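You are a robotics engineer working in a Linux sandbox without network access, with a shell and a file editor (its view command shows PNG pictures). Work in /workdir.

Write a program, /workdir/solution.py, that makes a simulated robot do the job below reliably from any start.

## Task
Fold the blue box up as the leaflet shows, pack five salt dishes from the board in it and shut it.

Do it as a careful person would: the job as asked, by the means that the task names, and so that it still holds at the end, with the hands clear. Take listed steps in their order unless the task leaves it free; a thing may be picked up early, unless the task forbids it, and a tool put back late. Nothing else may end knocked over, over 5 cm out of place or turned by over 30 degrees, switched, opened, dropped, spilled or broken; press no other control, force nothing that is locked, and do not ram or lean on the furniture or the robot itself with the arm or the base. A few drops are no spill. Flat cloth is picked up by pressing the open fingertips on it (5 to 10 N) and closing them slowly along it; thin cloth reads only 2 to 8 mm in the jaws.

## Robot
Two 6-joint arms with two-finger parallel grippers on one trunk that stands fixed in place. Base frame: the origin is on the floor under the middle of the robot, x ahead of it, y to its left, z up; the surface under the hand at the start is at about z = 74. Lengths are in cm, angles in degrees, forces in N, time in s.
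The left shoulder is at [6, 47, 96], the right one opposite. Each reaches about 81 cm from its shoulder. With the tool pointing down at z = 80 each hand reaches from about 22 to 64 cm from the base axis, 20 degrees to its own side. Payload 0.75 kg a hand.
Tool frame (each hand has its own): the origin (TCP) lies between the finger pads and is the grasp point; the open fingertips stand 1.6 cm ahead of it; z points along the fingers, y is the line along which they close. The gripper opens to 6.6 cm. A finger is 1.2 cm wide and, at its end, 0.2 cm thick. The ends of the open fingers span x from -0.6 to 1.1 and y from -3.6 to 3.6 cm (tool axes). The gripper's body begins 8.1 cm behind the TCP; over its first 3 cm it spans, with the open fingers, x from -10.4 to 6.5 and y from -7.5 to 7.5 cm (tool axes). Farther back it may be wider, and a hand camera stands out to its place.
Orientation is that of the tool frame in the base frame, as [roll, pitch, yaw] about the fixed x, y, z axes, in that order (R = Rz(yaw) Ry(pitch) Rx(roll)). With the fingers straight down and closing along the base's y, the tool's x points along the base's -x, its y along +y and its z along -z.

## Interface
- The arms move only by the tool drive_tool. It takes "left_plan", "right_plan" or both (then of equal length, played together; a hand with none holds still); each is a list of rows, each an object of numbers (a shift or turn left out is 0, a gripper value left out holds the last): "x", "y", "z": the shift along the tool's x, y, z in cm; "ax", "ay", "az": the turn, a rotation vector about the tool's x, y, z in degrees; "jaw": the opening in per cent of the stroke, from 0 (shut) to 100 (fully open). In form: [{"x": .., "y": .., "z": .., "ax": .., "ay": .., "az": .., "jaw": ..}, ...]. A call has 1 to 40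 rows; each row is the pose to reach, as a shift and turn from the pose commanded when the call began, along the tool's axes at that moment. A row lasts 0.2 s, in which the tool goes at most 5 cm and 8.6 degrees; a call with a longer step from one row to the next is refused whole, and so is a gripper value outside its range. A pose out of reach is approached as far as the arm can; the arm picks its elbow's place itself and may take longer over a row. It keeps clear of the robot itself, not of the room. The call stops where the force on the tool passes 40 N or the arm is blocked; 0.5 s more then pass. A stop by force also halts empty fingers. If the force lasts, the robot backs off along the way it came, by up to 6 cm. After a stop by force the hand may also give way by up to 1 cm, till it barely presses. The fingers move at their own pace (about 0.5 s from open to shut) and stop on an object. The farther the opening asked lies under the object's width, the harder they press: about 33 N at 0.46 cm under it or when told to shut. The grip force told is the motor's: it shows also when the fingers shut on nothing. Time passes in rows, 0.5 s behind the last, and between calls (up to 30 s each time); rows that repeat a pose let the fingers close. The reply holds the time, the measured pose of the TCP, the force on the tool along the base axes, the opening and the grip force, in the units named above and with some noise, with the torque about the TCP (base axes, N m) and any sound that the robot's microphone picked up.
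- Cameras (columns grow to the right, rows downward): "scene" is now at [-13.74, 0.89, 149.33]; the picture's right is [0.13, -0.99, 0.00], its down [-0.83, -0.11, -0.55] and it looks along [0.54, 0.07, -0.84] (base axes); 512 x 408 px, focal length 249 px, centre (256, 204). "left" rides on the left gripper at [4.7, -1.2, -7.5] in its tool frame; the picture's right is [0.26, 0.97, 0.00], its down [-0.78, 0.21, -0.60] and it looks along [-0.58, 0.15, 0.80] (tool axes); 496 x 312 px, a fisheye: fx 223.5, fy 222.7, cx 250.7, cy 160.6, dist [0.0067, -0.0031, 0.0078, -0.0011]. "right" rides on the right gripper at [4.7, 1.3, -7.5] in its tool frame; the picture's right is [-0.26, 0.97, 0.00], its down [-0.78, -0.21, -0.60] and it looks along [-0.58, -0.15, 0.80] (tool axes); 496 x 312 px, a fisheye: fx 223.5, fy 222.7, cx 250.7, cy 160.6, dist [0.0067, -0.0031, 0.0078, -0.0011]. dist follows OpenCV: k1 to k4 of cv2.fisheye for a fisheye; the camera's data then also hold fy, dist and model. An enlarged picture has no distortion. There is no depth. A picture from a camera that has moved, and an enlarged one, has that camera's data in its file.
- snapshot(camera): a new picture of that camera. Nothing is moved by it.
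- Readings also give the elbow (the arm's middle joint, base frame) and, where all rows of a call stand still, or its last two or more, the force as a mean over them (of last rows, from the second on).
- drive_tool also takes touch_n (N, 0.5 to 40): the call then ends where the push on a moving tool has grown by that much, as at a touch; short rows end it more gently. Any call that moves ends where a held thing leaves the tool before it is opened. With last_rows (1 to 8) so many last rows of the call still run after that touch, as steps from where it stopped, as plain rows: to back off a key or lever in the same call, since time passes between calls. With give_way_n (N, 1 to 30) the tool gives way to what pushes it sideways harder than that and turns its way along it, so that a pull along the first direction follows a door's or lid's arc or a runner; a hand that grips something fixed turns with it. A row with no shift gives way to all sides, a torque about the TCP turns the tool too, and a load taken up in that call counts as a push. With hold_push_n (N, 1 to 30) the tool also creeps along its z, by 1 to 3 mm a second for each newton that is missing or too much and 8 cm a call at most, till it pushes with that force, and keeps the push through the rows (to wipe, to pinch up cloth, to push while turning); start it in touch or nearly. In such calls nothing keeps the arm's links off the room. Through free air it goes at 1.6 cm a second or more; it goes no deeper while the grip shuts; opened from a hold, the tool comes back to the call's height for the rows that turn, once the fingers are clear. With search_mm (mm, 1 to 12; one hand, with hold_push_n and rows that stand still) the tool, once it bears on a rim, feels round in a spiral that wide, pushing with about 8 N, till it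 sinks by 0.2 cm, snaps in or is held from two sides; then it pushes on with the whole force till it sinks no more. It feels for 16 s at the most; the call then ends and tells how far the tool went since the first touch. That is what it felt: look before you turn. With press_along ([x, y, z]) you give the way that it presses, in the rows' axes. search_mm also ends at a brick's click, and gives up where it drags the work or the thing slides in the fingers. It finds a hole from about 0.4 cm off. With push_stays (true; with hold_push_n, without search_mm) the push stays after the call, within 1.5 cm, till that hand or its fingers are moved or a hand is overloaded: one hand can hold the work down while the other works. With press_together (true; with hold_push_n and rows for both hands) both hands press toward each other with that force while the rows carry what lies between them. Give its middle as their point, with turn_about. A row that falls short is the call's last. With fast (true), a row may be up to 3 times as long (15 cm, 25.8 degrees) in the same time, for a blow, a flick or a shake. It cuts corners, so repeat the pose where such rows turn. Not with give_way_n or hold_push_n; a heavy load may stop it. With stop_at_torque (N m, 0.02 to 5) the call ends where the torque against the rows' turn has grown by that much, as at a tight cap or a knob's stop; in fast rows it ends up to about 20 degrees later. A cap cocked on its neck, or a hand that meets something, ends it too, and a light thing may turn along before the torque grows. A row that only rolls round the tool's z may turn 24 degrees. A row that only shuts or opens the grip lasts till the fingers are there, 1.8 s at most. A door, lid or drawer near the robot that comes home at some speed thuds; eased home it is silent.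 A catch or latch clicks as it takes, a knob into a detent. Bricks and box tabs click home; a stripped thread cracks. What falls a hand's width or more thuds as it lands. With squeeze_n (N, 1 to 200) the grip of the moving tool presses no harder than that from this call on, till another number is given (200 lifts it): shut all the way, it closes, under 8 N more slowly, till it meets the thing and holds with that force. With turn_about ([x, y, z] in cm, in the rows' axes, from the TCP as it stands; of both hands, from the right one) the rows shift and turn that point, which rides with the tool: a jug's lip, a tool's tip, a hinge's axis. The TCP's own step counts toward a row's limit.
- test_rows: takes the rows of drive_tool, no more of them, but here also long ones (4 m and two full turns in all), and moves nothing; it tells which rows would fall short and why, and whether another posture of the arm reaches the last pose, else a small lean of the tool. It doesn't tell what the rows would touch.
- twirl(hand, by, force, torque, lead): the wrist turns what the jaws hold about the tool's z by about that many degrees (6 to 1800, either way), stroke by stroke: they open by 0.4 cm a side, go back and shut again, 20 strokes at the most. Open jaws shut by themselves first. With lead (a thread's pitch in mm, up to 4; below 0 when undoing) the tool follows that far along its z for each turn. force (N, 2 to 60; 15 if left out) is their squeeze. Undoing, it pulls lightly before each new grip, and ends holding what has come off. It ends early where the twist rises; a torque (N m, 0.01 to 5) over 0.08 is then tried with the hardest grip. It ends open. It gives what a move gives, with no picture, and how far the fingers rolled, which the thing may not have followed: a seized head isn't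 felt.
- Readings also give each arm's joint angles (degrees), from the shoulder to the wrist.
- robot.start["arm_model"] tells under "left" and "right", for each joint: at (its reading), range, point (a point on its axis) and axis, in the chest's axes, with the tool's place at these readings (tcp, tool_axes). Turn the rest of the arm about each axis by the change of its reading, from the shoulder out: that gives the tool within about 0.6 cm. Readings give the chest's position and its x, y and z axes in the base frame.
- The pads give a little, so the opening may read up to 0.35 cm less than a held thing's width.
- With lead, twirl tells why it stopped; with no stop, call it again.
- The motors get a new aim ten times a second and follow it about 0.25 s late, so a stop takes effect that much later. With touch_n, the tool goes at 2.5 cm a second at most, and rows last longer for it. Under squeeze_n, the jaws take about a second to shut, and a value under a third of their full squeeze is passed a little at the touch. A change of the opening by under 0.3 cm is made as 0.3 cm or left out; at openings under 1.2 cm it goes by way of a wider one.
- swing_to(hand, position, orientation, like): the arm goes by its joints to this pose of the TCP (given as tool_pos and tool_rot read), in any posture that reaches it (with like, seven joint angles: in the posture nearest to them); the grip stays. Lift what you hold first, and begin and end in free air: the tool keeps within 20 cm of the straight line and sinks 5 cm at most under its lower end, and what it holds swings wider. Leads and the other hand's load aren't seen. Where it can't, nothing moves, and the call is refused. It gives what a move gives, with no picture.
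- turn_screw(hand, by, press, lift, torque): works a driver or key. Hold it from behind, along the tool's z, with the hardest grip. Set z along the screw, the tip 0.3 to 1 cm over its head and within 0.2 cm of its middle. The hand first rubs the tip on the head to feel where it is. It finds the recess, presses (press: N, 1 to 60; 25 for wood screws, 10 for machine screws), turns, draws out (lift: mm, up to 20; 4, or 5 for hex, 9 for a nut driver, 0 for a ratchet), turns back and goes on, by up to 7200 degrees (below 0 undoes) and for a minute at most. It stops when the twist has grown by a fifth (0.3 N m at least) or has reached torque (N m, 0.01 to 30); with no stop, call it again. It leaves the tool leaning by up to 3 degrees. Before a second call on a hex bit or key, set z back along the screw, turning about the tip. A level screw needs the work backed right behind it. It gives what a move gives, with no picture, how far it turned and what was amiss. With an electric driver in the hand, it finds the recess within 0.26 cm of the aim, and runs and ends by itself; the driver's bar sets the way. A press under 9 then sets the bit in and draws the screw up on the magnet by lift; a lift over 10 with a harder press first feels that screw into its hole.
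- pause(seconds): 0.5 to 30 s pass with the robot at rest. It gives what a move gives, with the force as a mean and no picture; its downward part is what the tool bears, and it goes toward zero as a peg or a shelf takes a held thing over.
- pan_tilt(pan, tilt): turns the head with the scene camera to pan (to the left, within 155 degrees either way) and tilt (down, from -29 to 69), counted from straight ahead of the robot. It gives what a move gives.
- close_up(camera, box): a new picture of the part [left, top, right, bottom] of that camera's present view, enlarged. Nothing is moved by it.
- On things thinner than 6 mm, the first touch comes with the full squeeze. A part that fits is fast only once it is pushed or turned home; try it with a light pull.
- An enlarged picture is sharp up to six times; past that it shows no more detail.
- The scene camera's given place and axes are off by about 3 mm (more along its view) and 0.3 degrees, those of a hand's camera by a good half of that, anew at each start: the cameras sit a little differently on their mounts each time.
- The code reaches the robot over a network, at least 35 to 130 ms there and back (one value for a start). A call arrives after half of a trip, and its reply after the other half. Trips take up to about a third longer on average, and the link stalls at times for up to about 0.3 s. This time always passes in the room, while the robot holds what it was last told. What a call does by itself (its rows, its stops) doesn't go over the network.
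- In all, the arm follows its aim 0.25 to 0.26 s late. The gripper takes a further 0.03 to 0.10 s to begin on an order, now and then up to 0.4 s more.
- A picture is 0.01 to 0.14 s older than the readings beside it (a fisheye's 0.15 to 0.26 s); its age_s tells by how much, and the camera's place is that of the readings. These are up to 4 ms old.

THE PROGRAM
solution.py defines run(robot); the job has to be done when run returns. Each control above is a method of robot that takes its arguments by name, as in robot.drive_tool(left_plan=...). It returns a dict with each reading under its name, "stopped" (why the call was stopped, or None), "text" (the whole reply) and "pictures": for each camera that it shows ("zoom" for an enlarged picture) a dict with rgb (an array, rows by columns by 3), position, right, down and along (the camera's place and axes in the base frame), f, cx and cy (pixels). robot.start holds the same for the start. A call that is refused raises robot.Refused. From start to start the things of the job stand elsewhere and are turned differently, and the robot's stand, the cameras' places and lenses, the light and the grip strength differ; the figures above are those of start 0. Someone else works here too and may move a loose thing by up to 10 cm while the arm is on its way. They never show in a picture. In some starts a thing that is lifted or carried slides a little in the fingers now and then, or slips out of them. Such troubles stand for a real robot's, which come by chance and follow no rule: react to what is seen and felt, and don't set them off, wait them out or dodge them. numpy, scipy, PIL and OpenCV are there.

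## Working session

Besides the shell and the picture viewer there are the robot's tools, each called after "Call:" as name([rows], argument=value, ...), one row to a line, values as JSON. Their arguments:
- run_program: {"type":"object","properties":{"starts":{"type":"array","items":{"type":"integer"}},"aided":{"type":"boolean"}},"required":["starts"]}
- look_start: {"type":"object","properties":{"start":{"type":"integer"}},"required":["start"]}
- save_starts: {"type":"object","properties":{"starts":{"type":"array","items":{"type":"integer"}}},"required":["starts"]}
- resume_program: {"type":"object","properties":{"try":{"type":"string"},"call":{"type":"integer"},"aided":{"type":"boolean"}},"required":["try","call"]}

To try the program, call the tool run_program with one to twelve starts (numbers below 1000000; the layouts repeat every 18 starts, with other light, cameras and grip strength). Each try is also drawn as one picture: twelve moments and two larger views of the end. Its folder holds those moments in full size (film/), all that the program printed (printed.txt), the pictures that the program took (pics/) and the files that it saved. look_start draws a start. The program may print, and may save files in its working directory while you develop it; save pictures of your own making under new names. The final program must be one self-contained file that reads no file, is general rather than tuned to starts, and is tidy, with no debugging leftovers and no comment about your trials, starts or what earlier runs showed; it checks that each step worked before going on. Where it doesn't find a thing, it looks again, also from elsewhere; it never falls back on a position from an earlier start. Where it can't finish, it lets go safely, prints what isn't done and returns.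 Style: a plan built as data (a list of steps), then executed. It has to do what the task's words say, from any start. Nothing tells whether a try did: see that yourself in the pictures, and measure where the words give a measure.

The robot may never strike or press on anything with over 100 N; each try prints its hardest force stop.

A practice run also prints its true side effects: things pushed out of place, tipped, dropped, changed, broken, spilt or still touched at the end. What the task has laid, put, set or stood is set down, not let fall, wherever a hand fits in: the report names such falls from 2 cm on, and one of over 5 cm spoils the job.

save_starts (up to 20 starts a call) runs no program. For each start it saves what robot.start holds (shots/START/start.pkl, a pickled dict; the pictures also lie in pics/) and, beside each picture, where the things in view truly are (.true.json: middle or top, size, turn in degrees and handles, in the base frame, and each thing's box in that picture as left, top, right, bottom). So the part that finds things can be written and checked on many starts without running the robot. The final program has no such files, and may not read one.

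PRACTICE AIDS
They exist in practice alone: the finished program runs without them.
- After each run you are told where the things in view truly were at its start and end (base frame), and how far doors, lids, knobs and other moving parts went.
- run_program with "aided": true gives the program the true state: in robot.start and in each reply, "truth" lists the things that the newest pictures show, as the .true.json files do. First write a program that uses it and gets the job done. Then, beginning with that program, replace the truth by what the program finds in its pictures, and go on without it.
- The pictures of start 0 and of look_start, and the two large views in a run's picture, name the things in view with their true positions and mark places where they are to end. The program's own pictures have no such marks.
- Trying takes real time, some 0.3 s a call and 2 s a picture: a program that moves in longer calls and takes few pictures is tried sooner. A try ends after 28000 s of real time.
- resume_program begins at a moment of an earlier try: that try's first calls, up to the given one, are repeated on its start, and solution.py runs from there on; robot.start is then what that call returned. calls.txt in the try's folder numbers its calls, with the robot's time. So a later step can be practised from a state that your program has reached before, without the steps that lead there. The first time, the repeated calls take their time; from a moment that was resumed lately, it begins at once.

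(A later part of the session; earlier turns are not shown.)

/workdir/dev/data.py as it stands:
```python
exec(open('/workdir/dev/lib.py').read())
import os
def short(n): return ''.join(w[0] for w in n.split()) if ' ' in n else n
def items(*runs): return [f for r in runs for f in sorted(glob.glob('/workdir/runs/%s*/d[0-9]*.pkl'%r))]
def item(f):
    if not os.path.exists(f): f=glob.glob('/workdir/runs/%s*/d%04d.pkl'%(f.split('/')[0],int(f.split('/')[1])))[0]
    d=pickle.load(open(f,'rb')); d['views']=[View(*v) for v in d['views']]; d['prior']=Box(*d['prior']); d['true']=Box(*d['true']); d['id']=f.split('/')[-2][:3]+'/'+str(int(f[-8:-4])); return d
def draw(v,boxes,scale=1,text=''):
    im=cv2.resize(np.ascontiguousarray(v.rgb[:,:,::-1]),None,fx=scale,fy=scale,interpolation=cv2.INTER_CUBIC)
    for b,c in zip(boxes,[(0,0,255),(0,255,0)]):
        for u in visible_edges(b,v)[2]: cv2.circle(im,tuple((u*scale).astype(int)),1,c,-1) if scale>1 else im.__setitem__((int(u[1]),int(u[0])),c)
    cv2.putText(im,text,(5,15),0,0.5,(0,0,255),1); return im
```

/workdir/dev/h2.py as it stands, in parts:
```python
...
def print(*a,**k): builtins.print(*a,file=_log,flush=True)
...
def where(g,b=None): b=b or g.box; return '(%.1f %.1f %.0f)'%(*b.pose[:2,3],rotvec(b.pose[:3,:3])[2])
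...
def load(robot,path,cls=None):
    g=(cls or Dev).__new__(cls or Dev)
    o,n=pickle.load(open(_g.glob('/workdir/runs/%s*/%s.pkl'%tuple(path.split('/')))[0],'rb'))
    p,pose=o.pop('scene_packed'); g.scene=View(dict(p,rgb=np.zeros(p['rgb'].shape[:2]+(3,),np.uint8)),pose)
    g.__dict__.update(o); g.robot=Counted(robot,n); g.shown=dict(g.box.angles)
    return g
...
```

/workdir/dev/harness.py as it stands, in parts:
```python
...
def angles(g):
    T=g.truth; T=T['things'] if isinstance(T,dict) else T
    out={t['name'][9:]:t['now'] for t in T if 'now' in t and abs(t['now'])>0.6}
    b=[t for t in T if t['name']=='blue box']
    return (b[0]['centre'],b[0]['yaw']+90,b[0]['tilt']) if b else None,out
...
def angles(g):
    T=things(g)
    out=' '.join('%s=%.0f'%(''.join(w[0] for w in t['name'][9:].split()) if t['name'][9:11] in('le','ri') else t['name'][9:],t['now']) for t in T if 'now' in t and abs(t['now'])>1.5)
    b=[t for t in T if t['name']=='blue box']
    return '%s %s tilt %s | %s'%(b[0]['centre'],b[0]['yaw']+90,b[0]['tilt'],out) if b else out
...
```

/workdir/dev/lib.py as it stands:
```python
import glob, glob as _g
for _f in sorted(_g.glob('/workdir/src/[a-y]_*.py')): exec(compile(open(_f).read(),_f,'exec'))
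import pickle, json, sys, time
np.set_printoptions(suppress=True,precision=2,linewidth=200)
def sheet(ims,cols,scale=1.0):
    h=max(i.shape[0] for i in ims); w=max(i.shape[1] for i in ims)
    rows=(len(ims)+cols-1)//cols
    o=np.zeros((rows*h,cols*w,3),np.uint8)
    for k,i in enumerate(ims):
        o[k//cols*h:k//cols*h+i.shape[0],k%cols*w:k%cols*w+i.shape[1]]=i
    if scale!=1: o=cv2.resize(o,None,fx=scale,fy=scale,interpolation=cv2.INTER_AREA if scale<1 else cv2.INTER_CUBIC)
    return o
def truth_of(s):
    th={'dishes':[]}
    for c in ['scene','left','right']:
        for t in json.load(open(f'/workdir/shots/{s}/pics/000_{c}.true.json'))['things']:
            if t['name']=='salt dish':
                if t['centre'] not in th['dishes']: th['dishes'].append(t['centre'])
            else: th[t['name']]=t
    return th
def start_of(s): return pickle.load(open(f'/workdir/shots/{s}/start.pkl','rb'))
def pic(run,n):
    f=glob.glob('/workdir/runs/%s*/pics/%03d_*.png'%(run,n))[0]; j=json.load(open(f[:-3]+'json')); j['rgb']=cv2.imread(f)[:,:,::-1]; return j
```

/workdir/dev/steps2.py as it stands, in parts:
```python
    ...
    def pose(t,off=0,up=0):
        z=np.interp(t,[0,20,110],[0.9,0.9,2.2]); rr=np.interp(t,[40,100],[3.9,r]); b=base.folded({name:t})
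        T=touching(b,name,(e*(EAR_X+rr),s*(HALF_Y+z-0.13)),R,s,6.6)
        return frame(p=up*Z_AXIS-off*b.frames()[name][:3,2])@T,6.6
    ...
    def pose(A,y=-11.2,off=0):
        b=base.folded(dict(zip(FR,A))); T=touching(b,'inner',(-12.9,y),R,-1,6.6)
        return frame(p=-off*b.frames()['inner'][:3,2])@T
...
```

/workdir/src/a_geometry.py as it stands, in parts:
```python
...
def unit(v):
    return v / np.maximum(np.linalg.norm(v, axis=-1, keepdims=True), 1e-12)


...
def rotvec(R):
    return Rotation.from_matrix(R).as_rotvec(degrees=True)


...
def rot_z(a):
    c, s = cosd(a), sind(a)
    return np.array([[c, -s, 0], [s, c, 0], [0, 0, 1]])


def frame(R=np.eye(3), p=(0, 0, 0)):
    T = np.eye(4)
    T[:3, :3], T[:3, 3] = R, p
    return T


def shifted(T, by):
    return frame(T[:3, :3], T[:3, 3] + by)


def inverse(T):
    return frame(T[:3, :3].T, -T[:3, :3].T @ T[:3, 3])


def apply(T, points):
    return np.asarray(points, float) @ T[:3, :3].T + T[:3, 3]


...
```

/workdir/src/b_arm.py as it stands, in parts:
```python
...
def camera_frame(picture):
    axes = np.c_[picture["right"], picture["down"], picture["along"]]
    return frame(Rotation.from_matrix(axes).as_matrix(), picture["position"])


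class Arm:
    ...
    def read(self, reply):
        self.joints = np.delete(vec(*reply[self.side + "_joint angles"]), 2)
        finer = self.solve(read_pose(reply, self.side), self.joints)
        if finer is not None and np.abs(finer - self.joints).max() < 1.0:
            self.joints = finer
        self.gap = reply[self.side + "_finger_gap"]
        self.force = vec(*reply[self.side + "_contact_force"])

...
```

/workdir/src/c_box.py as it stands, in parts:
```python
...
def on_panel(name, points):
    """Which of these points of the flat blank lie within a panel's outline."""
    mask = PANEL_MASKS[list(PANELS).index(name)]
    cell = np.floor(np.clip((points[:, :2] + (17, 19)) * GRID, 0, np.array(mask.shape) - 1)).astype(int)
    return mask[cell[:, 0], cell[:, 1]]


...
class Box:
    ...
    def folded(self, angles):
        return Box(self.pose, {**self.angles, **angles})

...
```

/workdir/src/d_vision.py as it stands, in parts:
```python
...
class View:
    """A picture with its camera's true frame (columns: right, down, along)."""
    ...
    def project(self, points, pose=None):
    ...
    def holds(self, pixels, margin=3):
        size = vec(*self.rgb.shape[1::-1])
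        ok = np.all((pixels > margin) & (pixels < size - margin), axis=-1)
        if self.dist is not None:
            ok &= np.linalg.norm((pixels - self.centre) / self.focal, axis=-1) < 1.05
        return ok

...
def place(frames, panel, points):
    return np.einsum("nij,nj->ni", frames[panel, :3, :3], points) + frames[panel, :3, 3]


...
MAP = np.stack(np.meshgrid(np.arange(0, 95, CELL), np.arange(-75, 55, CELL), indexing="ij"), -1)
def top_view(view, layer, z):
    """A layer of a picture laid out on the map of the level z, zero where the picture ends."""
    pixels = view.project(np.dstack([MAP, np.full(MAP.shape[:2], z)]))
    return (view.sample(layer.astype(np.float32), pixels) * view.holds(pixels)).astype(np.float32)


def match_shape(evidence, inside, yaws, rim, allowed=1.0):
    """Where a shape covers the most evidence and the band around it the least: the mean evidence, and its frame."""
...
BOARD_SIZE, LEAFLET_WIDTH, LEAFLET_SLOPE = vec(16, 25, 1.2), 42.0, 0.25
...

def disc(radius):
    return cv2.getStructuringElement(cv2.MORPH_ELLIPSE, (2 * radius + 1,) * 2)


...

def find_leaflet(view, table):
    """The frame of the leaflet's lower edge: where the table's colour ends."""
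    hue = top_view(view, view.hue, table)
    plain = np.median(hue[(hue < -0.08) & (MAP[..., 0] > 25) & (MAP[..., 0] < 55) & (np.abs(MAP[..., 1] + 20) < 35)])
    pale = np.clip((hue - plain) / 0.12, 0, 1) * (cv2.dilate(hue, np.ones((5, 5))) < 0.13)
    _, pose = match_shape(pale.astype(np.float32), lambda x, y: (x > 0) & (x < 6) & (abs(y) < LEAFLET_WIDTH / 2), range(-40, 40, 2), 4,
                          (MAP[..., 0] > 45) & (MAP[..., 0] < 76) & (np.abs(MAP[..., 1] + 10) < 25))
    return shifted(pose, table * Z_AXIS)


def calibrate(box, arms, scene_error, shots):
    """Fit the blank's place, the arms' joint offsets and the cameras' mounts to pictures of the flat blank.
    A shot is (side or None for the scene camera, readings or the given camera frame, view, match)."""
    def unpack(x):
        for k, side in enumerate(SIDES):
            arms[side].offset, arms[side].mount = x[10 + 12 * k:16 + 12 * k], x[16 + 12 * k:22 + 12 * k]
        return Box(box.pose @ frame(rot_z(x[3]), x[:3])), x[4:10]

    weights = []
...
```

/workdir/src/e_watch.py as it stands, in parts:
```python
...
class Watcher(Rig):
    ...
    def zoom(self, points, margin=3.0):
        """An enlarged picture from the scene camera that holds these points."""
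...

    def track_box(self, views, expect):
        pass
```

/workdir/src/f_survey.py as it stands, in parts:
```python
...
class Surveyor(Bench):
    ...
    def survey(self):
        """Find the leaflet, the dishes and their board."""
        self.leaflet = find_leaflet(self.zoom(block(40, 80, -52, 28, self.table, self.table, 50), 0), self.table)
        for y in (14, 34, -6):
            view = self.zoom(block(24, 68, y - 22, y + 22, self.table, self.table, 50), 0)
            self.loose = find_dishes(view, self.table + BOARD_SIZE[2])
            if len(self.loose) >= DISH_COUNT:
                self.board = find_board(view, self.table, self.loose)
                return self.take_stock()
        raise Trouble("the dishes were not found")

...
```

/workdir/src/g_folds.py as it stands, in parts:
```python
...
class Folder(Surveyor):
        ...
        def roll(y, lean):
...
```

View /workdir/v/a.png

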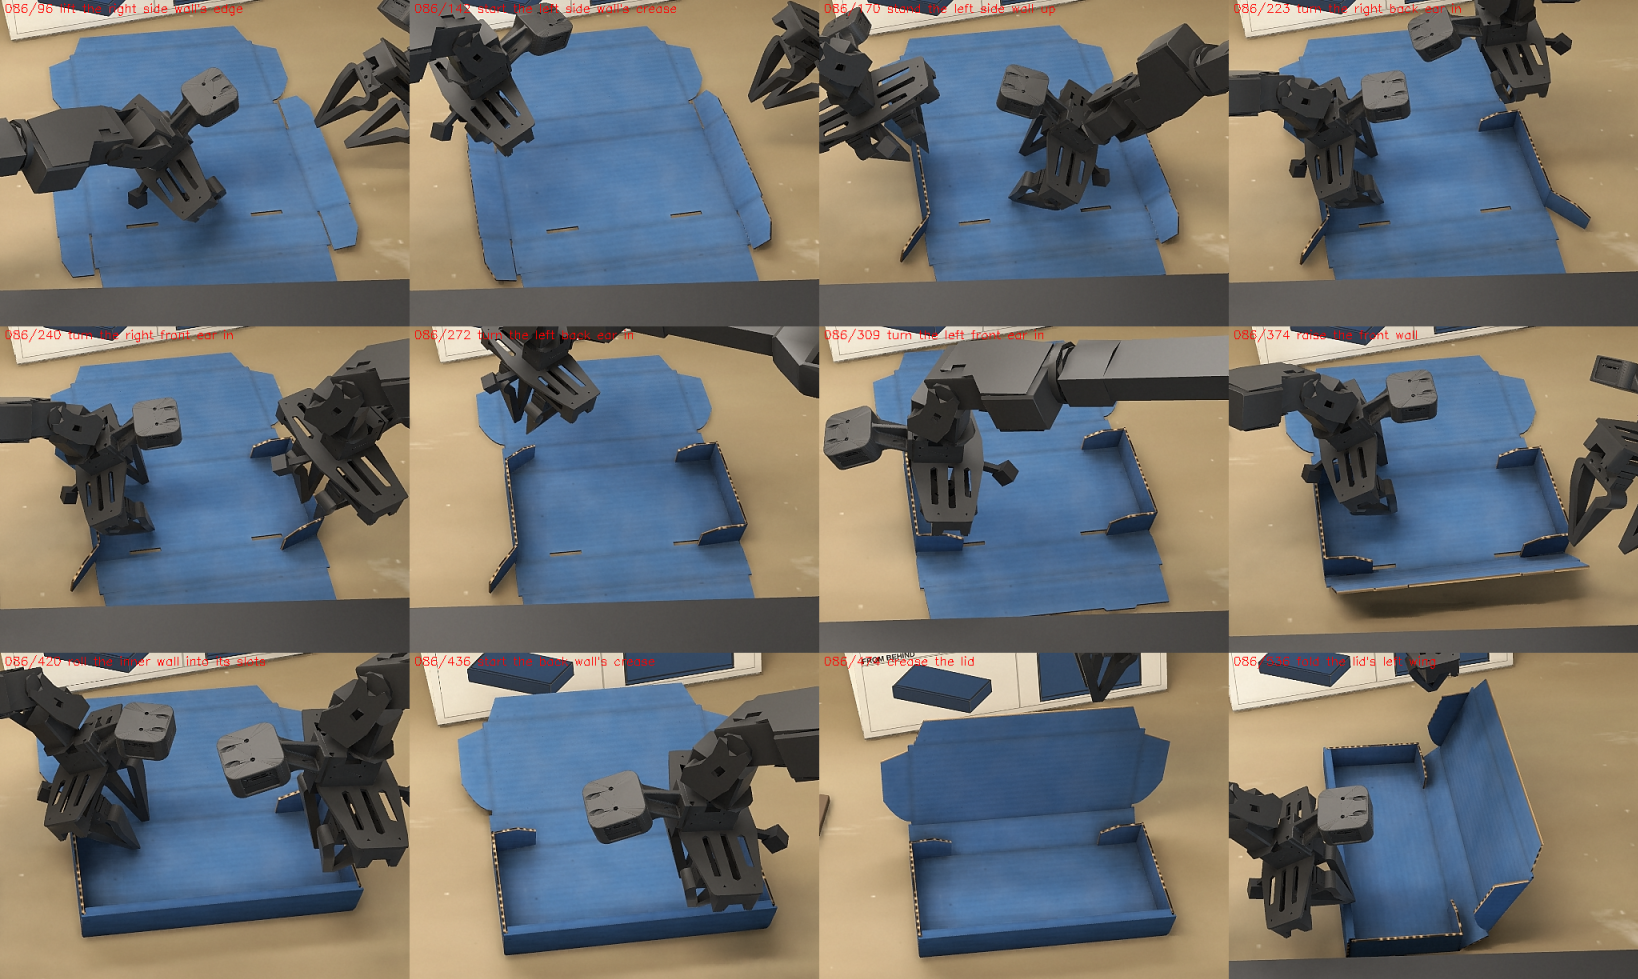

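```bash
cd /workdir; cat > src/d_with_track.py <<'EOF'
# ---------------------------------------------------------------- following the box

def rim_samples(spacing=0.55):
    """Points along the panels' edges, each crease once: panel, point, direction, and whether it is on the crease."""
    rows = []
    for k, (name, (parent, point, axis, outline)) in enumerate(PANELS.items()):
        corners = np.array(outline, float)
        for a, b in zip(corners, np.roll(corners, -1, 0)):
            count = int(np.linalg.norm(b - a) / spacing)
            for p in (a + (b - a) * (i + 0.5) / count for i in range(count)):
                beside = p + 0.1 * np.array([(1, 0), (-1, 0), (0, 1), (0, -1)])
                joined = [other for other in PANELS if other != name and on_panel(other, beside).any()]
                if not joined or parent in joined:
                    rows.append([k, *p, CARD / 2, *unit(b - a), 0, bool(joined)])
    rows = np.array(rows)
    return rows[:, 0].astype(int), rows[:, 1:4], rows[:, 4:7], rows[:, 7] > 0


def face_corners():
    """The panels' outlines in short pieces, since a fisheye bends them: panel and point."""
    rows = []
    for k, (_, _, _, outline) in enumerate(PANELS.values()):
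        corners = np.array(outline, float)
        for a, b in zip(corners, np.roll(corners, -1, 0)):
            rows += [[k, *p, 0] for p in np.linspace(a, b, int(np.linalg.norm(b - a) / 2.5) + 1, endpoint=False)]
    return np.array(rows)[:, 0].astype(int), np.array(rows)[:, 1:]


RIM_PANEL, RIM_POINT, RIM_ALONG, RIM_CREASE = rim_samples()
FACE_PANEL, FACE_POINT = face_corners()
FACE_STARTS = np.flatnonzero(np.diff(FACE_PANEL)) + 1


class Evidence:
    """What a view tells for and against a shape of the box. Grey, the colour of the robot, tells nothing."""

    def __init__(self, view, middle, leaflet):
        self.view, self.eye = view, view.pose[:3, 3]
        scale = min(view.focal[0] / np.linalg.norm(middle - self.eye), 16.0)
        hue = cv2.GaussianBlur(view.hue, (0, 0), 0.7) - 0.6 * (np.median(view.hue[view.ground]) + 0.2 if view.ground.any() else 0)
        card = cv2.morphologyEx(np.clip((hue - 0.08) / 0.1, 0, 1), cv2.MORPH_CLOSE, disc(3))
        printed = cv2.fillPoly(np.zeros(hue.shape, np.float32), [np.int32(view.project(leaflet))], 1)
        plain = np.maximum(np.clip((-0.06 - hue) / 0.06, 0, 1), printed * (view.colour.min(2) > 150) * (hue < 0.03))
        self.area = np.float32(card * (1 - printed) - plain * (1 - card)) / scale ** 2
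        self.within = cv2.erode(card, disc(2)) * (1 - printed)
        smooth = cv2.GaussianBlur(np.log(view.colour + 20), (0, 0), 0.6)
        down, right = [slope * self.within[..., None] for slope in np.gradient(smooth, axis=(0, 1))]
        self.grain = cv2.GaussianBlur(np.dstack([(a * b).mean(2) for a, b in ((down, down), (right, right), (down, right))]),
                                      (0, 0), 1.2)

    def score(self, frames, folds):
        """The card that the shape covers less the table, in square cm, and a share for its edges within the card."""
        eyes = np.einsum("kji,kj->ki", frames[:, :3, :3], self.eye - frames[:, :3, 3])
        corners = place(frames, FACE_PANEL, FACE_POINT + np.outer(eyes[FACE_PANEL, 2] > 0, CARD * Z_AXIS))
        mask = np.zeros(self.area.shape, np.uint8)
        for outline in np.split(np.int32(16 * np.clip(self.view.project(corners), -3e3, 3e3) - 8), FACE_STARTS):
            cv2.fillPoly(mask, [outline], 1, shift=4)
        covered = cv2.mean(self.area, mask)[0] * cv2.countNonZero(mask)

        points = place(frames, RIM_PANEL, RIM_POINT)
        pixels = self.view.project(points)
        keep = np.flatnonzero(self.view.holds(pixels) & (~RIM_CREASE | (np.abs(folds[RIM_PANEL]) > 45)))
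        keep = keep[self.within[pixels[keep, 1].astype(int), pixels[keep, 0].astype(int)] > 0.5]
        sights = (points[keep] - self.eye) @ frames[:, :3, :3]
        share = (CARD / 2 - eyes[:, 2:]) / np.where(sights[..., 2] == 0, 1e-9, sights[..., 2])
        cell = np.clip((eyes[:, None, :2] + share[..., None] * sights[..., :2] + (17, 19)) * GRID, 0,
                       np.array(PANEL_MASKS.shape[1:]) - 1).astype(int)
        before = (share > 0) & ((1 - share) * np.linalg.norm(sights[0], axis=1) > 0.4)
        keep = keep[~(before & PANEL_MASKS[np.arange(len(frames))[:, None], cell[..., 0], cell[..., 1]]).any(0)]
        along = self.view.project(place(frames, RIM_PANEL[keep], RIM_POINT[keep] + 0.1 * RIM_ALONG[keep])) - pixels[keep]
        u, v = unit(along).T
        grain = cv2.remap(self.grain, np.float32(pixels[keep] - 0.5)[None], None, cv2.INTER_LINEAR)[0] if len(keep) else np.zeros((0, 3))
        across = np.sqrt(np.maximum(grain[:, 0] * u * u + grain[:, 1] * v * v - 2 * grain[:, 2] * u * v, 0))
        return covered + EDGE_WORTH * (across / (across + 0.08) - 0.3).sum()


EDGE_WORTH = 0.5
SEARCH = {"side": (-5, 115), "ear": (-70, 115), "front": (-5, 100), "top": (-10, 110), "inner": (-10, 115), "back": (-5, 100),
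          "lid": (-10, 105), "wing": (-20, 115), "tuck": (-25, 115)}
CHAINS = (("front", "top"), ("top", "inner"), ("back", "lid"), ("lid", "tuck"))


def follow_box(box, evidence, expect):
    """The place and shape of the box that fit the evidence best. Creases keep their angles, or take
    the expected ones, unless the pictures speak against it."""
    old, new = [vec(*[each.angles[name] for name in CREASES]) for each in (box, box.folded(expect))]
    loose, steps = np.array([name in expect for name in CREASES]), np.eye(3 + len(CREASES))
    ranges = np.array([(-15, 15), (-15, 15), (-45, 45)] + [SEARCH[name.split()[-1]] for name in CREASES])

    def shape(x):
        return Box(box.pose @ frame(rot_z(x[2]), (*x[:2], 0)), zip(CREASES, x[3:]))

    def merit(x):
        frames = np.array(list(shape(x).frames().values()))
        doubt = np.where(loose, 0.25 * np.log1p(((x[3:] - new) / 12) ** 2), 0.5 * np.log1p(((x[3:] - old) / 4) ** 2))
        return sum(each.score(frames, np.r_[0, x[3:]]) for each in evidence) - doubt.sum()

    best = max(((merit(x), x) for x in (np.r_[0, 0, 0, new], np.r_[0, 0, 0, old])), key=lambda pair: pair[0])

    def attempt(moves):
        nonlocal best
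        trials = [x for x in best[1] + moves if np.all((x >= ranges[:, 0]) & (x <= ranges[:, 1]))]
        was, best = best[0], max([best] + [(merit(x), x) for x in trials], key=lambda pair: pair[0])
        return best[0] > was + 0.01

    def climb(ways, sizes):
        for size in sizes:
            while sum(attempt(np.outer((-size, size), way)) for way in ways):
                pass

    placing, folding = steps[:3] * (1, 1, 4, *[0] * len(CREASES)), 10 * steps[3:]
    pairs = [folding[CREASES.index(a)] - share * folding[CREASES.index(b)] for a, b in CHAINS for share in (1, 2)]
    climb(placing, (2.4, 0.8, 0.3))
    for way in folding[loose]:
        attempt(np.outer(np.arange(-15, 15, 0.35), way))
    if expect:
        climb(placing, (0.15,))
        for way in [*folding, *pairs]:
            attempt(np.outer(np.arange(-3.6, 3.7, 0.4), way))
    climb([*placing, *folding, *pairs], (0.15,))
    climb([*placing, *folding[loose]], (0.06,))
    return shape(best[1])
EOF
python3 - <<'EOF'
p='/workdir/src/e_watch.py'; s=open(p).read()
s=s[:s.index("    def track_box")]+'''    def track_box(self, views, expect):
        leaflet = apply(self.leaflet, LEAFLET_OUTLINE)
        self.box = follow_box(self.box, [Evidence(view, self.box.pose[:3, 3], leaflet) for view in views], expect or {})
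'''
open(p,'w').write(s)
p='/workdir/src/d_vision.py'; s=open(p).read()
s=s.replace('''

def disc(radius)''','''LEAFLET_OUTLINE = np.array([(LEAFLET_SLOPE * z, y * LEAFLET_WIDTH, z) for y, z in np.concatenate(
    [np.linspace(a, b, 8) for a, b in zip(*[np.roll([(-0.5, 0), (0.5, 0), (0.5, 30), (-0.5, 30)], k, 0) for k in (1, 0)])])])


def disc(radius)''')
open(p,'w').write(s)
EOF
cat > dev/ev.py <<'EOF'
exec(open('/workdir/dev/data.py').read())
opt=dict(a.split('=') for a in sys.argv[1:] if '=' in a); runs=[a for a in sys.argv[1:] if '=' not in a]
for k,v in opt.items():
    if k.isupper(): globals()[k]=eval(v)
def evid(d,nv=9): return [Evidence(v,d['prior'].pose[:3,3],apply(d['things'][1],LEAFLET_OUTLINE)) for v in d['views'][:nv]]
def one(f):
    d=item(f); t=time.process_time(); prior=d['prior']; ex=d['expect'] or {}
    if opt.get('only') and not ex: return
    rng=np.random.default_rng(int(d['id'][4:]))
    if 'jump' in opt: prior=Box(prior.pose@frame(rot_z(rng.normal()*5),(*(unit(rng.normal(size=2))*float(opt['jump'])),0)),prior.angles)
    if 'noise' in opt: prior=prior.folded({n:a+rng.normal()*float(opt['noise']) for n,a in prior.angles.items() if abs(a)>3}); ex={n:a+rng.normal()*4*float(opt['noise']) for n,a in ex.items()}
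    b=follow_box(prior,evid(d,int(opt.get('nv',9))),ex); T=d['true']; e=inverse(T.pose)@b.pose
    return d['id'],np.r_[e[:2,3],rotvec(e[:3,:3])[2]],{n:(b.angles[n],T.angles[n]) for n in d['known']},time.process_time()-t,list(ex)
if __name__=='__main__':
    import multiprocessing as mp
    F=[f for r in runs for f in (items(r) if '/' not in r else [r])]
    with mp.Pool(2) as p: R=[r for r in p.map(one,F,1) if r]
    P=np.array([r[1] for r in R]); print(len(R),'pose mean',P.mean(0),'sd',P.std(0),'max',np.abs(P).max(0),'cpu %.2f'%np.mean([r[3] for r in R]))
    print(' '.join('%s %.1f'%(short(n),np.sqrt(np.mean([(r[2][n][0]-r[2][n][1])**2 for r in R if n in r[2]] or [0]))) for n in CREASES))
    lim=float(opt.get('lim',4)); out=[]
    for i,p,A,_,ex in R:
        t=['%s%s %.0f/%.0f'%(short(n),'*'*(n in ex),*v) for n,v in A.items() if abs(v[0]-v[1])>lim]+(['pose %s'%p] if np.abs(p*(1,1,0.22)).max()>0.06*lim else [])
        if t: out.append(i+' '+' '.join(t))
    print(len(out),'; '.join(out)[:3000])
EOF
export OMP_NUM_THREADS=1 OPENBLAS_NUM_THREADS=1; time python3 dev/ev.py 086;  python3 dev/ev.py 086 nv=1
```

```text
76 pose mean [-0.04  0.    0.21] sd [0.1  0.05 0.28] max [0.5  0.18 0.92] cpu 0.62
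front 1.6 top 1.9 inner 2.4 back 1.2 lid 1.5 tuck 10.7 ls 2.0 lfe 1.4 lbe 1.7 lw 4.8 rs 1.3 rfe 1.3 rbe 1.7 rw 1.9
15 086/196 front 6/0 top -5/-0; 086/257 lfe -46/-41; 086/272 tuck -4/-0; 086/349 ls 94/90; 086/374 top 8/1; 086/420 lbe 78/82 top* 75/81; 086/474 lid* 38/33 back* 42/46; 086/499 inner 89/98; 086/510 inner 86/96 front 96/89 rbe 83/90 pose [-0.27  0.03 -0.36]; 086/516 rw 94/90; 086/525 rw 94/90; 086/536 tuck -9/-1; 086/552 rw 94/90; 086/562 tuck* 114/65 lw 115/89; 086/583 pose [-0.5  -0.1  -0.14]
76 pose mean [-0.05 -0.01  0.22] sd [0.12 0.05 0.26] max [0.5  0.15 0.92] cpu 0.30
front 2.1 top 1.9 inner 1.6 back 1.8 lid 2.3 tuck 2.2 ls 1.7 lfe 1.2 lbe 1.3 lw 0.9 rs 1.4 rfe 1.3 rbe 1.3 rw 1.0
8 086/420 top* 68/81 lfe 85/90 front* 78/89; 086/474 tuck -4/0 lid* 45/33 back* 35/46; 086/510 top 79/83; 086/516 front 95/89 back 45/49 pose [-0.33 -0.01  0.21]; 086/536 tuck -5/-1; 086/543 rbe 85/90 pose [ 0.44 -0.12  0.36]; 086/562 inner 86/95 lid* 24/30; 086/583 pose [-0.5  -0.1  -0.14]
real	0m25.875s
user	0m49.447s
sys	0m0.343s
```

```bash
cd /workdir; cat > dev/show.py <<'EOF'
exec(open('/workdir/dev/ev.py').read().split("def one")[0])
ims=[]
for f in runs:
    d=item(f); E=evid(d,int(opt.get('nv',9))); b=follow_box(d['prior'],E,d['expect'] or {})
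    sc=lambda b:[round(e.score(np.array(list(b.frames().values())),np.r_[0,[b.angles[n] for n in CREASES]]),1) for e in E]
    print(f,d['step'],'mine',sc(b),'true',sc(d['true']),[n for n in CREASES if n not in d['known']])
    for e in E:
        ims.append(draw(e.view,[d['true'],b],1,f))
        if opt.get('layers'): a=e.area/np.abs(e.area).max(); ims.append(np.dstack([np.uint8(127+120*a),np.uint8(127+120*a),np.uint8(np.clip(127+120*a-1500*np.sqrt(e.grain[...,0]+e.grain[...,1]),0,255))]))
cv2.imwrite('/workdir/v/a.png',sheet(ims,int(opt.get('cols',3)),float(opt.get('k',1))))
EOF
python3 dev/show.py 086/562 086/510 layers=1 cols=4 k=0.85
```

```text
086/562 fold the lid's flap mine [np.float64(565.1), np.float64(78.6), np.float64(315.7)] true [np.float64(537.5), np.float64(60.0), np.float64(302.4)] ['back', 'left side', 'left front ear', 'left back ear', 'right wing']
086/510 fold the lid's right wing mine [np.float64(323.3), np.float64(181.4), np.float64(503.2)] true [np.float64(313.3), np.float64(186.5), np.float64(461.6)] ['back', 'lid', 'left wing', 'right side', 'right front ear']
```

View /workdir/v/a.png

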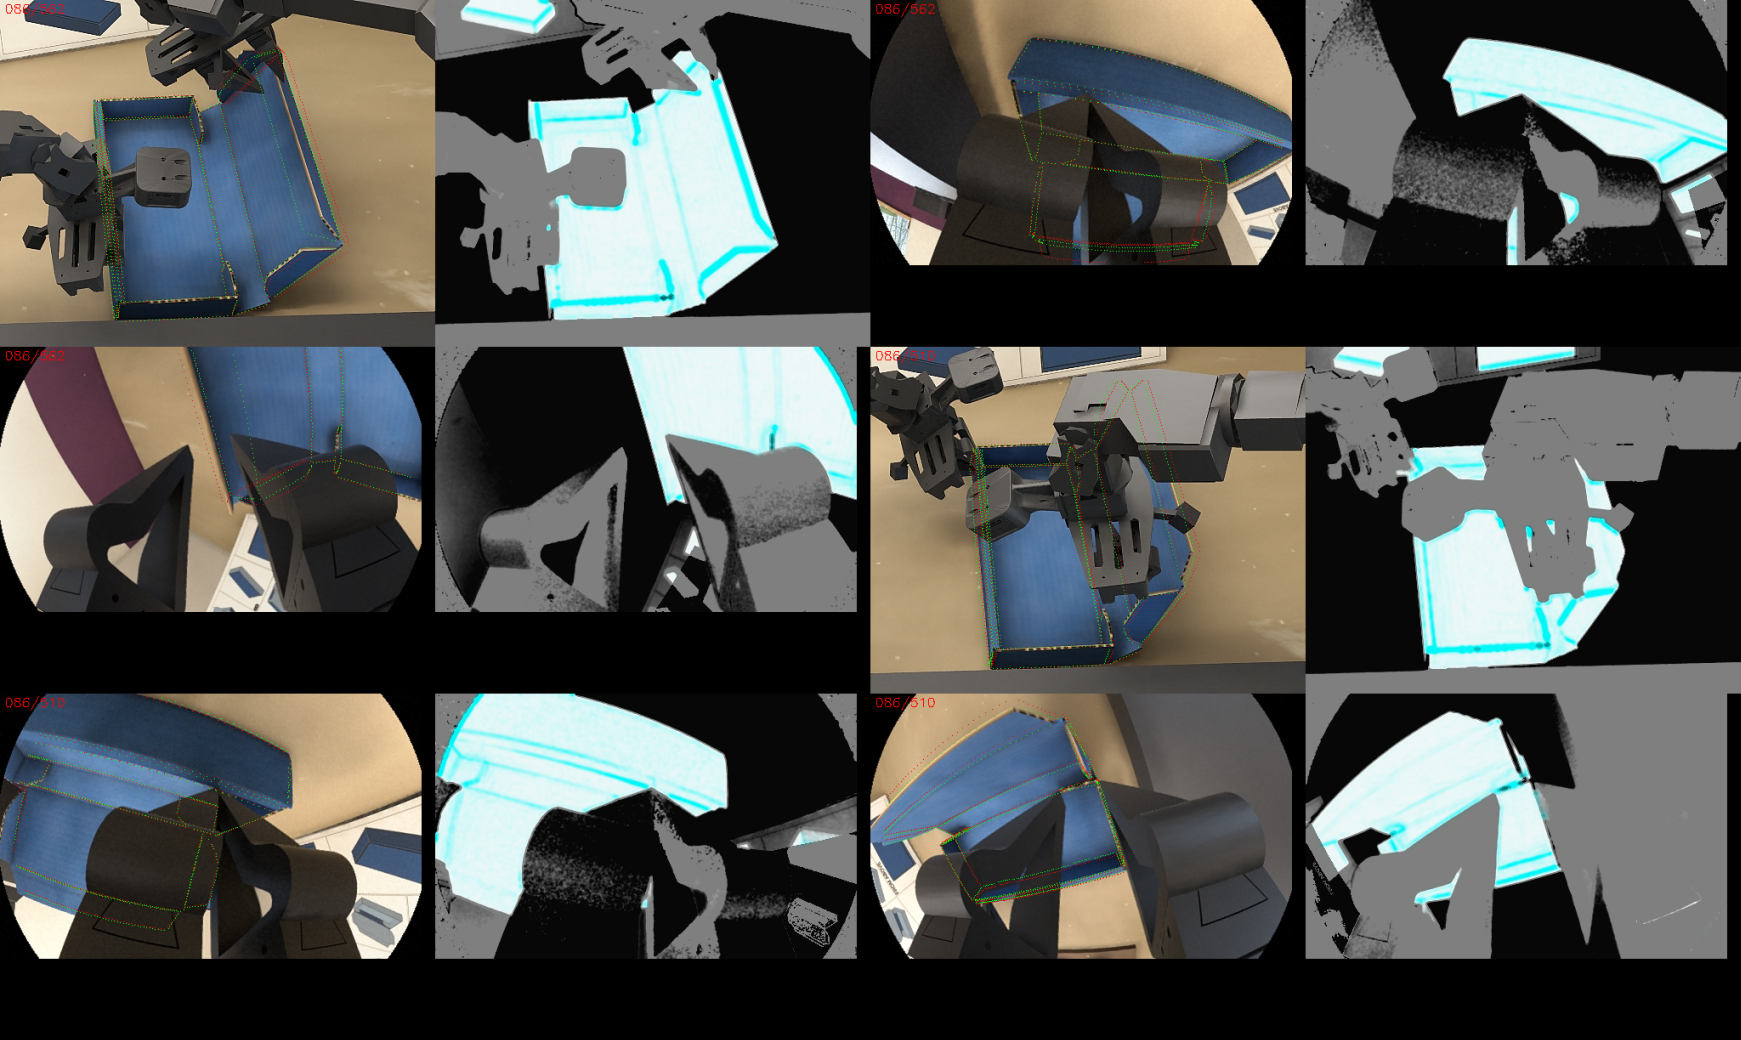

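```bash
cd /workdir; ls runs/086_start8/pics | sed -n 26,40p | grep png | tr '\n' ' '; cat > dev/t1.py <<'EOF'
exec(open('/workdir/dev/lib.py').read())
LAY=pickle.load(open('/workdir/dev/layouts.pkl','rb'))
print([(s,LAY[s][1][:2,3].round().tolist(),round(rotvec(LAY[s][1][:3,:3])[2])) for s in range(18)])
f=sorted(glob.glob('/workdir/runs/086*/pics/*zoom.png'))[2]; p=pic('086',int(f.split('/')[-1][:3])); v=View(p,camera_frame(p))
v2=pickle.load(open(glob.glob('/workdir/runs/085*/survey.pkl')[0],'rb'))[2]
ims=[]
for w in (v,v2):
    ims.append(w.rgb[:,:,::-1]); t=np.dstack([top_view(w,w.colour[...,k],74) for k in (2,1,0)]).astype(np.uint8); ims.append(cv2.resize(t[::-1,::-1],None,fx=2,fy=2))
    print(np.round(np.percentile(w.hue[w.ground],[25,50,75]),2))
cv2.imwrite('/workdir/v/a.png',sheet(ims,4,0.8))
EOF
python3 dev/t1.py
```

```text
037_right.png 040_right.png 047_right.png 051_right.png 055_right.png 057_zoom.png 058_scene.png 059_zoom.png [(0, [64.0, -13.0], -14), (1, [62.0, -5.0], 0), (2, [69.0, -6.0], 10), (3, [63.0, -18.0], 8), (4, [72.0, -17.0], -6), (5, [64.0, -7.0], -8), (6, [65.0, -18.0], -2), (7, [68.0, -8.0], -6), (8, [62.0, -14.0], 10), (9, [63.0, -27.0], 10), (10, [63.0, -16.0], -12), (11, [64.0, -11.0], 8), (12, [64.0, -16.0], 2), (13, [62.0, -12.0], -6), (14, [67.0, -22.0], 8), (15, [63.0, -18.0], -6), (16, [61.0, -9.0], -10), (17, [69.0, -14.0], 3)]
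[-0.22 -0.21 -0.16]Traceback (most recent call last):
  File "/workdir/dev/t1.py", line 9, in <module>
    print(np.round(np.percentile(w.hue[w.ground],[25,50,75]),2))
                                       ^^^^^^^^
AttributeError: 'View' object has no attribute 'ground'
```

View /workdir/v/a.png

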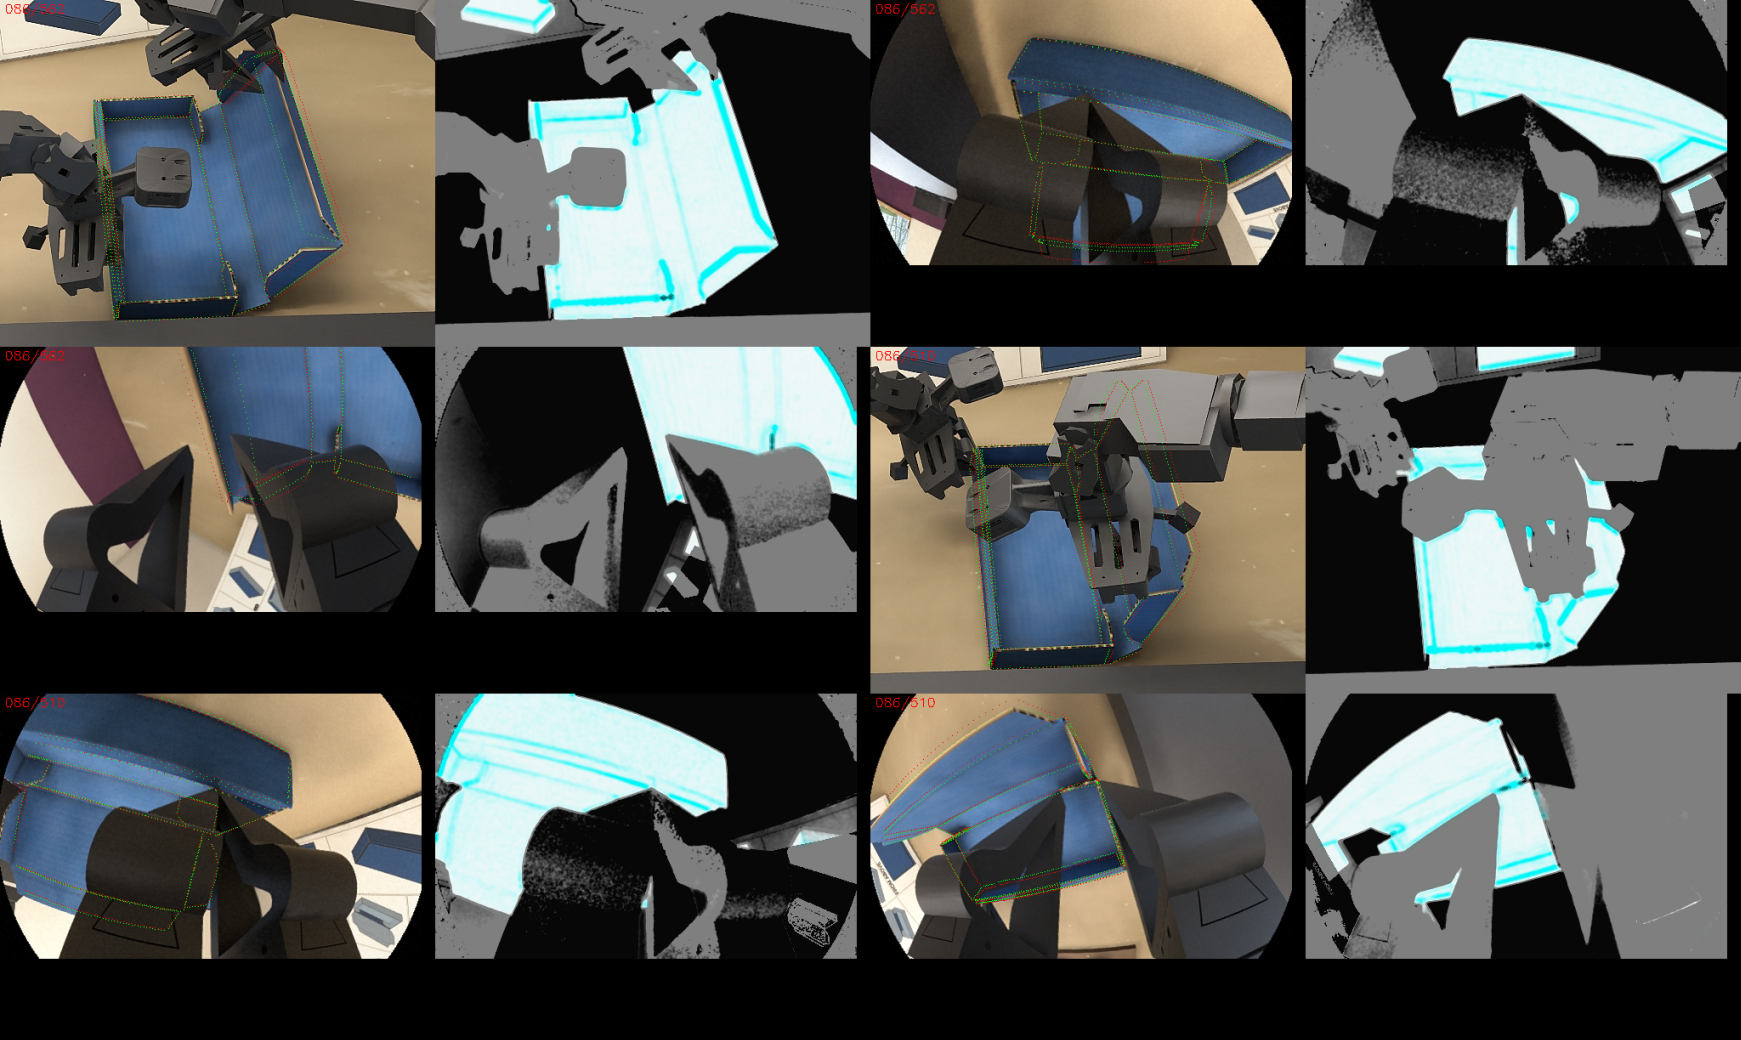

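```bash
cd /workdir; python3 - <<'EOF'
p='/workdir/src/d_vision.py'; s=open(p).read()
a=s.index("def find_leaflet("); b=s.index("def calibrate(")
s=s[:a]+'''def find_leaflet(view, box):
    """The frame of the leaflet's lower edge: where the table's colour ends and a white and blue sheet begins."""
    table = box.pose[2, 3]
    hue, light = top_view(view, view.hue, table), top_view(view, view.colour.min(2), table)
    points = np.c_[MAP.reshape(-1, 2), np.full(hue.size, table)]
    blank = cKDTree(box.points()[0]).query(points)[0].reshape(hue.shape) < 1.2
    near = (hue < -0.08) & (MAP[..., 0] > 25) & (MAP[..., 0] < 58) & (np.abs(MAP[..., 1] + 20) < 35)
    plain = np.median(hue[near])
    sheet = np.clip((hue - plain - 0.06) / 0.04, -1, 1)
    sheet[blank | ((sheet > 0) & (hue < 0.1) & (light < 1.1 * np.median(light[near])))] = 0
    _, pose = match_shape(sheet, lambda x, y: (x > 0) & (x < 4) & (abs(y) < LEAFLET_WIDTH / 2), range(-40, 40, 2), 5,
                          (MAP[..., 0] > 45) & (MAP[..., 0] < 80) & (np.abs(MAP[..., 1] + 10) < 28))
    return shifted(pose, table * Z_AXIS)


'''+s[b:]
open(p,'w').write(s)
p='/workdir/src/f_survey.py'; s=open(p).read()
s=s.replace("self.table, 50), 0), self.table)","self.table, 50), 0), self.box)")
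open(p,'w').write(s)
EOF
cat > dev/t1.py <<'EOF'
exec(open('/workdir/dev/lib.py').read())
LAY=pickle.load(open('/workdir/dev/layouts.pkl','rb'))
def blank(s): b=truth_of(s)['blue box']; return Box(frame(rot_z(b['yaw']+90),(*b['centre'][:2],74.0)))
def cmp(v,s):
    e=inverse(LAY[s][1])@find_leaflet(v,blank(s)); return '%d: %.1f %.1f %.0f'%(s,*e[:2,3],rotvec(e[:3,:3])[2])
p=pic('086',59); print(cmp(View(p,camera_frame(p)),8))
v2=pickle.load(open(glob.glob('/workdir/runs/085*/survey.pkl')[0],'rb'))[2]; print(cmp(v2,10))
print('; '.join(cmp(View(p,camera_frame(p)),s) for s in range(18) for p in [start_of(s)['pictures']['scene']]))
EOF
python3 dev/t1.py
```

```text
8: -0.5 0.1 0
10: 0.3 -1.5 0
0: 0.4 0.6 0; 1: 0.0 0.0 0; 2: 0.0 0.0 0; 3: 0.1 0.5 0; 4: -0.4 -1.0 0; 5: 0.4 0.6 0; 6: 0.0 0.0 0; 7: 0.3 1.5 0; 8: -0.5 0.1 0; 9: 0.5 -0.1 2; 10: -0.4 -0.6 0; 11: 0.0 0.0 0; 12: 0.5 -0.5 0; 13: 0.0 0.0 -2; 14: 0.0 0.0 0; 15: 0.0 0.0 -2; 16: 0.9 0.7 0; 17: 1.0 0.4 1
```

```bash
cd /workdir; cat > dev/t1.py <<'EOF'
exec(open('/workdir/dev/lib.py').read())
for s in range(0,18):
    out=[]
    for c in ('scene','left','right'):
        p=start_of(s)['pictures'][c]; v=View(p,camera_frame(p)); L=v.colour.max(2); g=(v.hue<-0.1)&(L>110)
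        if c=='scene': u=v.project(np.array([(x,y,83.3) for x in range(0,16) for y in range(-20,20)])).astype(int); f=(u[:,1].clip(0,407),u[:,0]); u=v.project(np.array([(x,y,74) for x in range(30,55) for y in range(-50,-40)])).astype(int); g=(u[:,1],u[:,0])
        else: f=np.zeros(L.shape,bool); f[200:300,60:130]=1; f[220:300,370:430]=1; f&=(L<110)&(L>15)
        out.append('T %.2f %3.0f G %5.2f %3.0f C %.2f'%(np.median(v.hue[g]),np.median(L[g]),np.median(v.hue[f]),np.median(L[f]),np.median(v.hue[v.card]) if v.card.any() else 0))
    print('%2d'%s,' | '.join(out))
EOF
python3 dev/t1.py
```

```text
 0 T -0.17 236 G -0.00 137 C 0.31 | T -0.18 198 G -0.06  38 C 0.29 | T -0.14 195 G -0.01  52 C 0.33
 1 T -0.23 165 G -0.06  89 C 0.27 | T -0.24 191 G -0.12  35 C 0.25 | T -0.23 159 G -0.11  37 C 0.28
 2 T -0.25 154 G -0.08  82 C 0.26 | T -0.22 178 G -0.11  31 C 0.28 | T -0.24 190 G -0.13  40 C 0.26
 3 T -0.25 194 G -0.10 101 C 0.23 | T -0.23 217 G -0.14  41 C 0.22 | T -0.21 201 G -0.11  43 C 0.26
 4 T -0.18 176 G -0.02 104 C 0.30 | T -0.16 160 G -0.14  36 C 0.00 | T -0.19 205 G -0.07  48 C 0.28
 5 T -0.18 186 G -0.02 102 C 0.31 | T -0.18 201 G -0.07  40 C 0.29 | T -0.20 205 G -0.11  41 C 0.29
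 6 T -0.23 149 G -0.06  80 C 0.28 | T -0.25 182 G -0.14  33 C 0.24 | T -0.25 167 G -0.15  39 C 0.24
 7 T -0.20 173 G -0.04 102 C 0.28 | T -0.19 192 G -0.07  39 C 0.28 | T -0.20 158 G -0.08  39 C 0.29
 8 T -0.21 187 G -0.04 108 C 0.28 | T -0.21 209 G -0.03  50 C 0.27 | T -0.21 195 G -0.07  45 C 0.28
 9 T -0.21 190 G -0.05 106 C 0.28 | T -0.20 171 G -0.07  32 C 0.29 | T -0.22 189 G -0.10  42 C 0.27
10 T -0.05 141 G -0.07  95 C 0.27 | T -0.20 220 G -0.10  48 C 0.27 | T -0.20 179 G -0.09  50 C 0.29
11 T -0.20 188 G -0.03 110 C 0.28 | T -0.20 205 G -0.07  43 C 0.28 | T -0.21 204 G -0.09  51 C 0.27
12 T -0.21 168 G -0.04  99 C 0.28 | T -0.18 194 G -0.06  32 C 0.30 | T -0.20 146 G -0.09  33 C 0.30
13 T -0.27 202 G -0.11 122 C 0.22 | T -0.15 222 G -0.02  43 C 0.33 | T -0.25 192 G -0.15  40 C 0.24
14 T -0.23 169 G -0.07 106 C 0.27 | T -0.24 158 G -0.16  41 C 0.26 | T -0.23 157 G -0.14  46 C 0.28
15 T -0.20 161 G -0.03  88 C 0.30 | T -0.18 171 G -0.04  36 C 0.32 | T -0.15 164 G -0.01  41 C 0.35
16 T -0.21 181 G -0.04 102 C 0.28 | T -0.22 213 G -0.09  47 C 0.26 | T -0.22 190 G -0.11  46 C 0.27
17 T -0.19 185 G -0.01 107 C 0.31 | T -0.22 168 G -0.13  32 C 0.26 | T -0.20 159 G -0.09  34 C 0.30
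```

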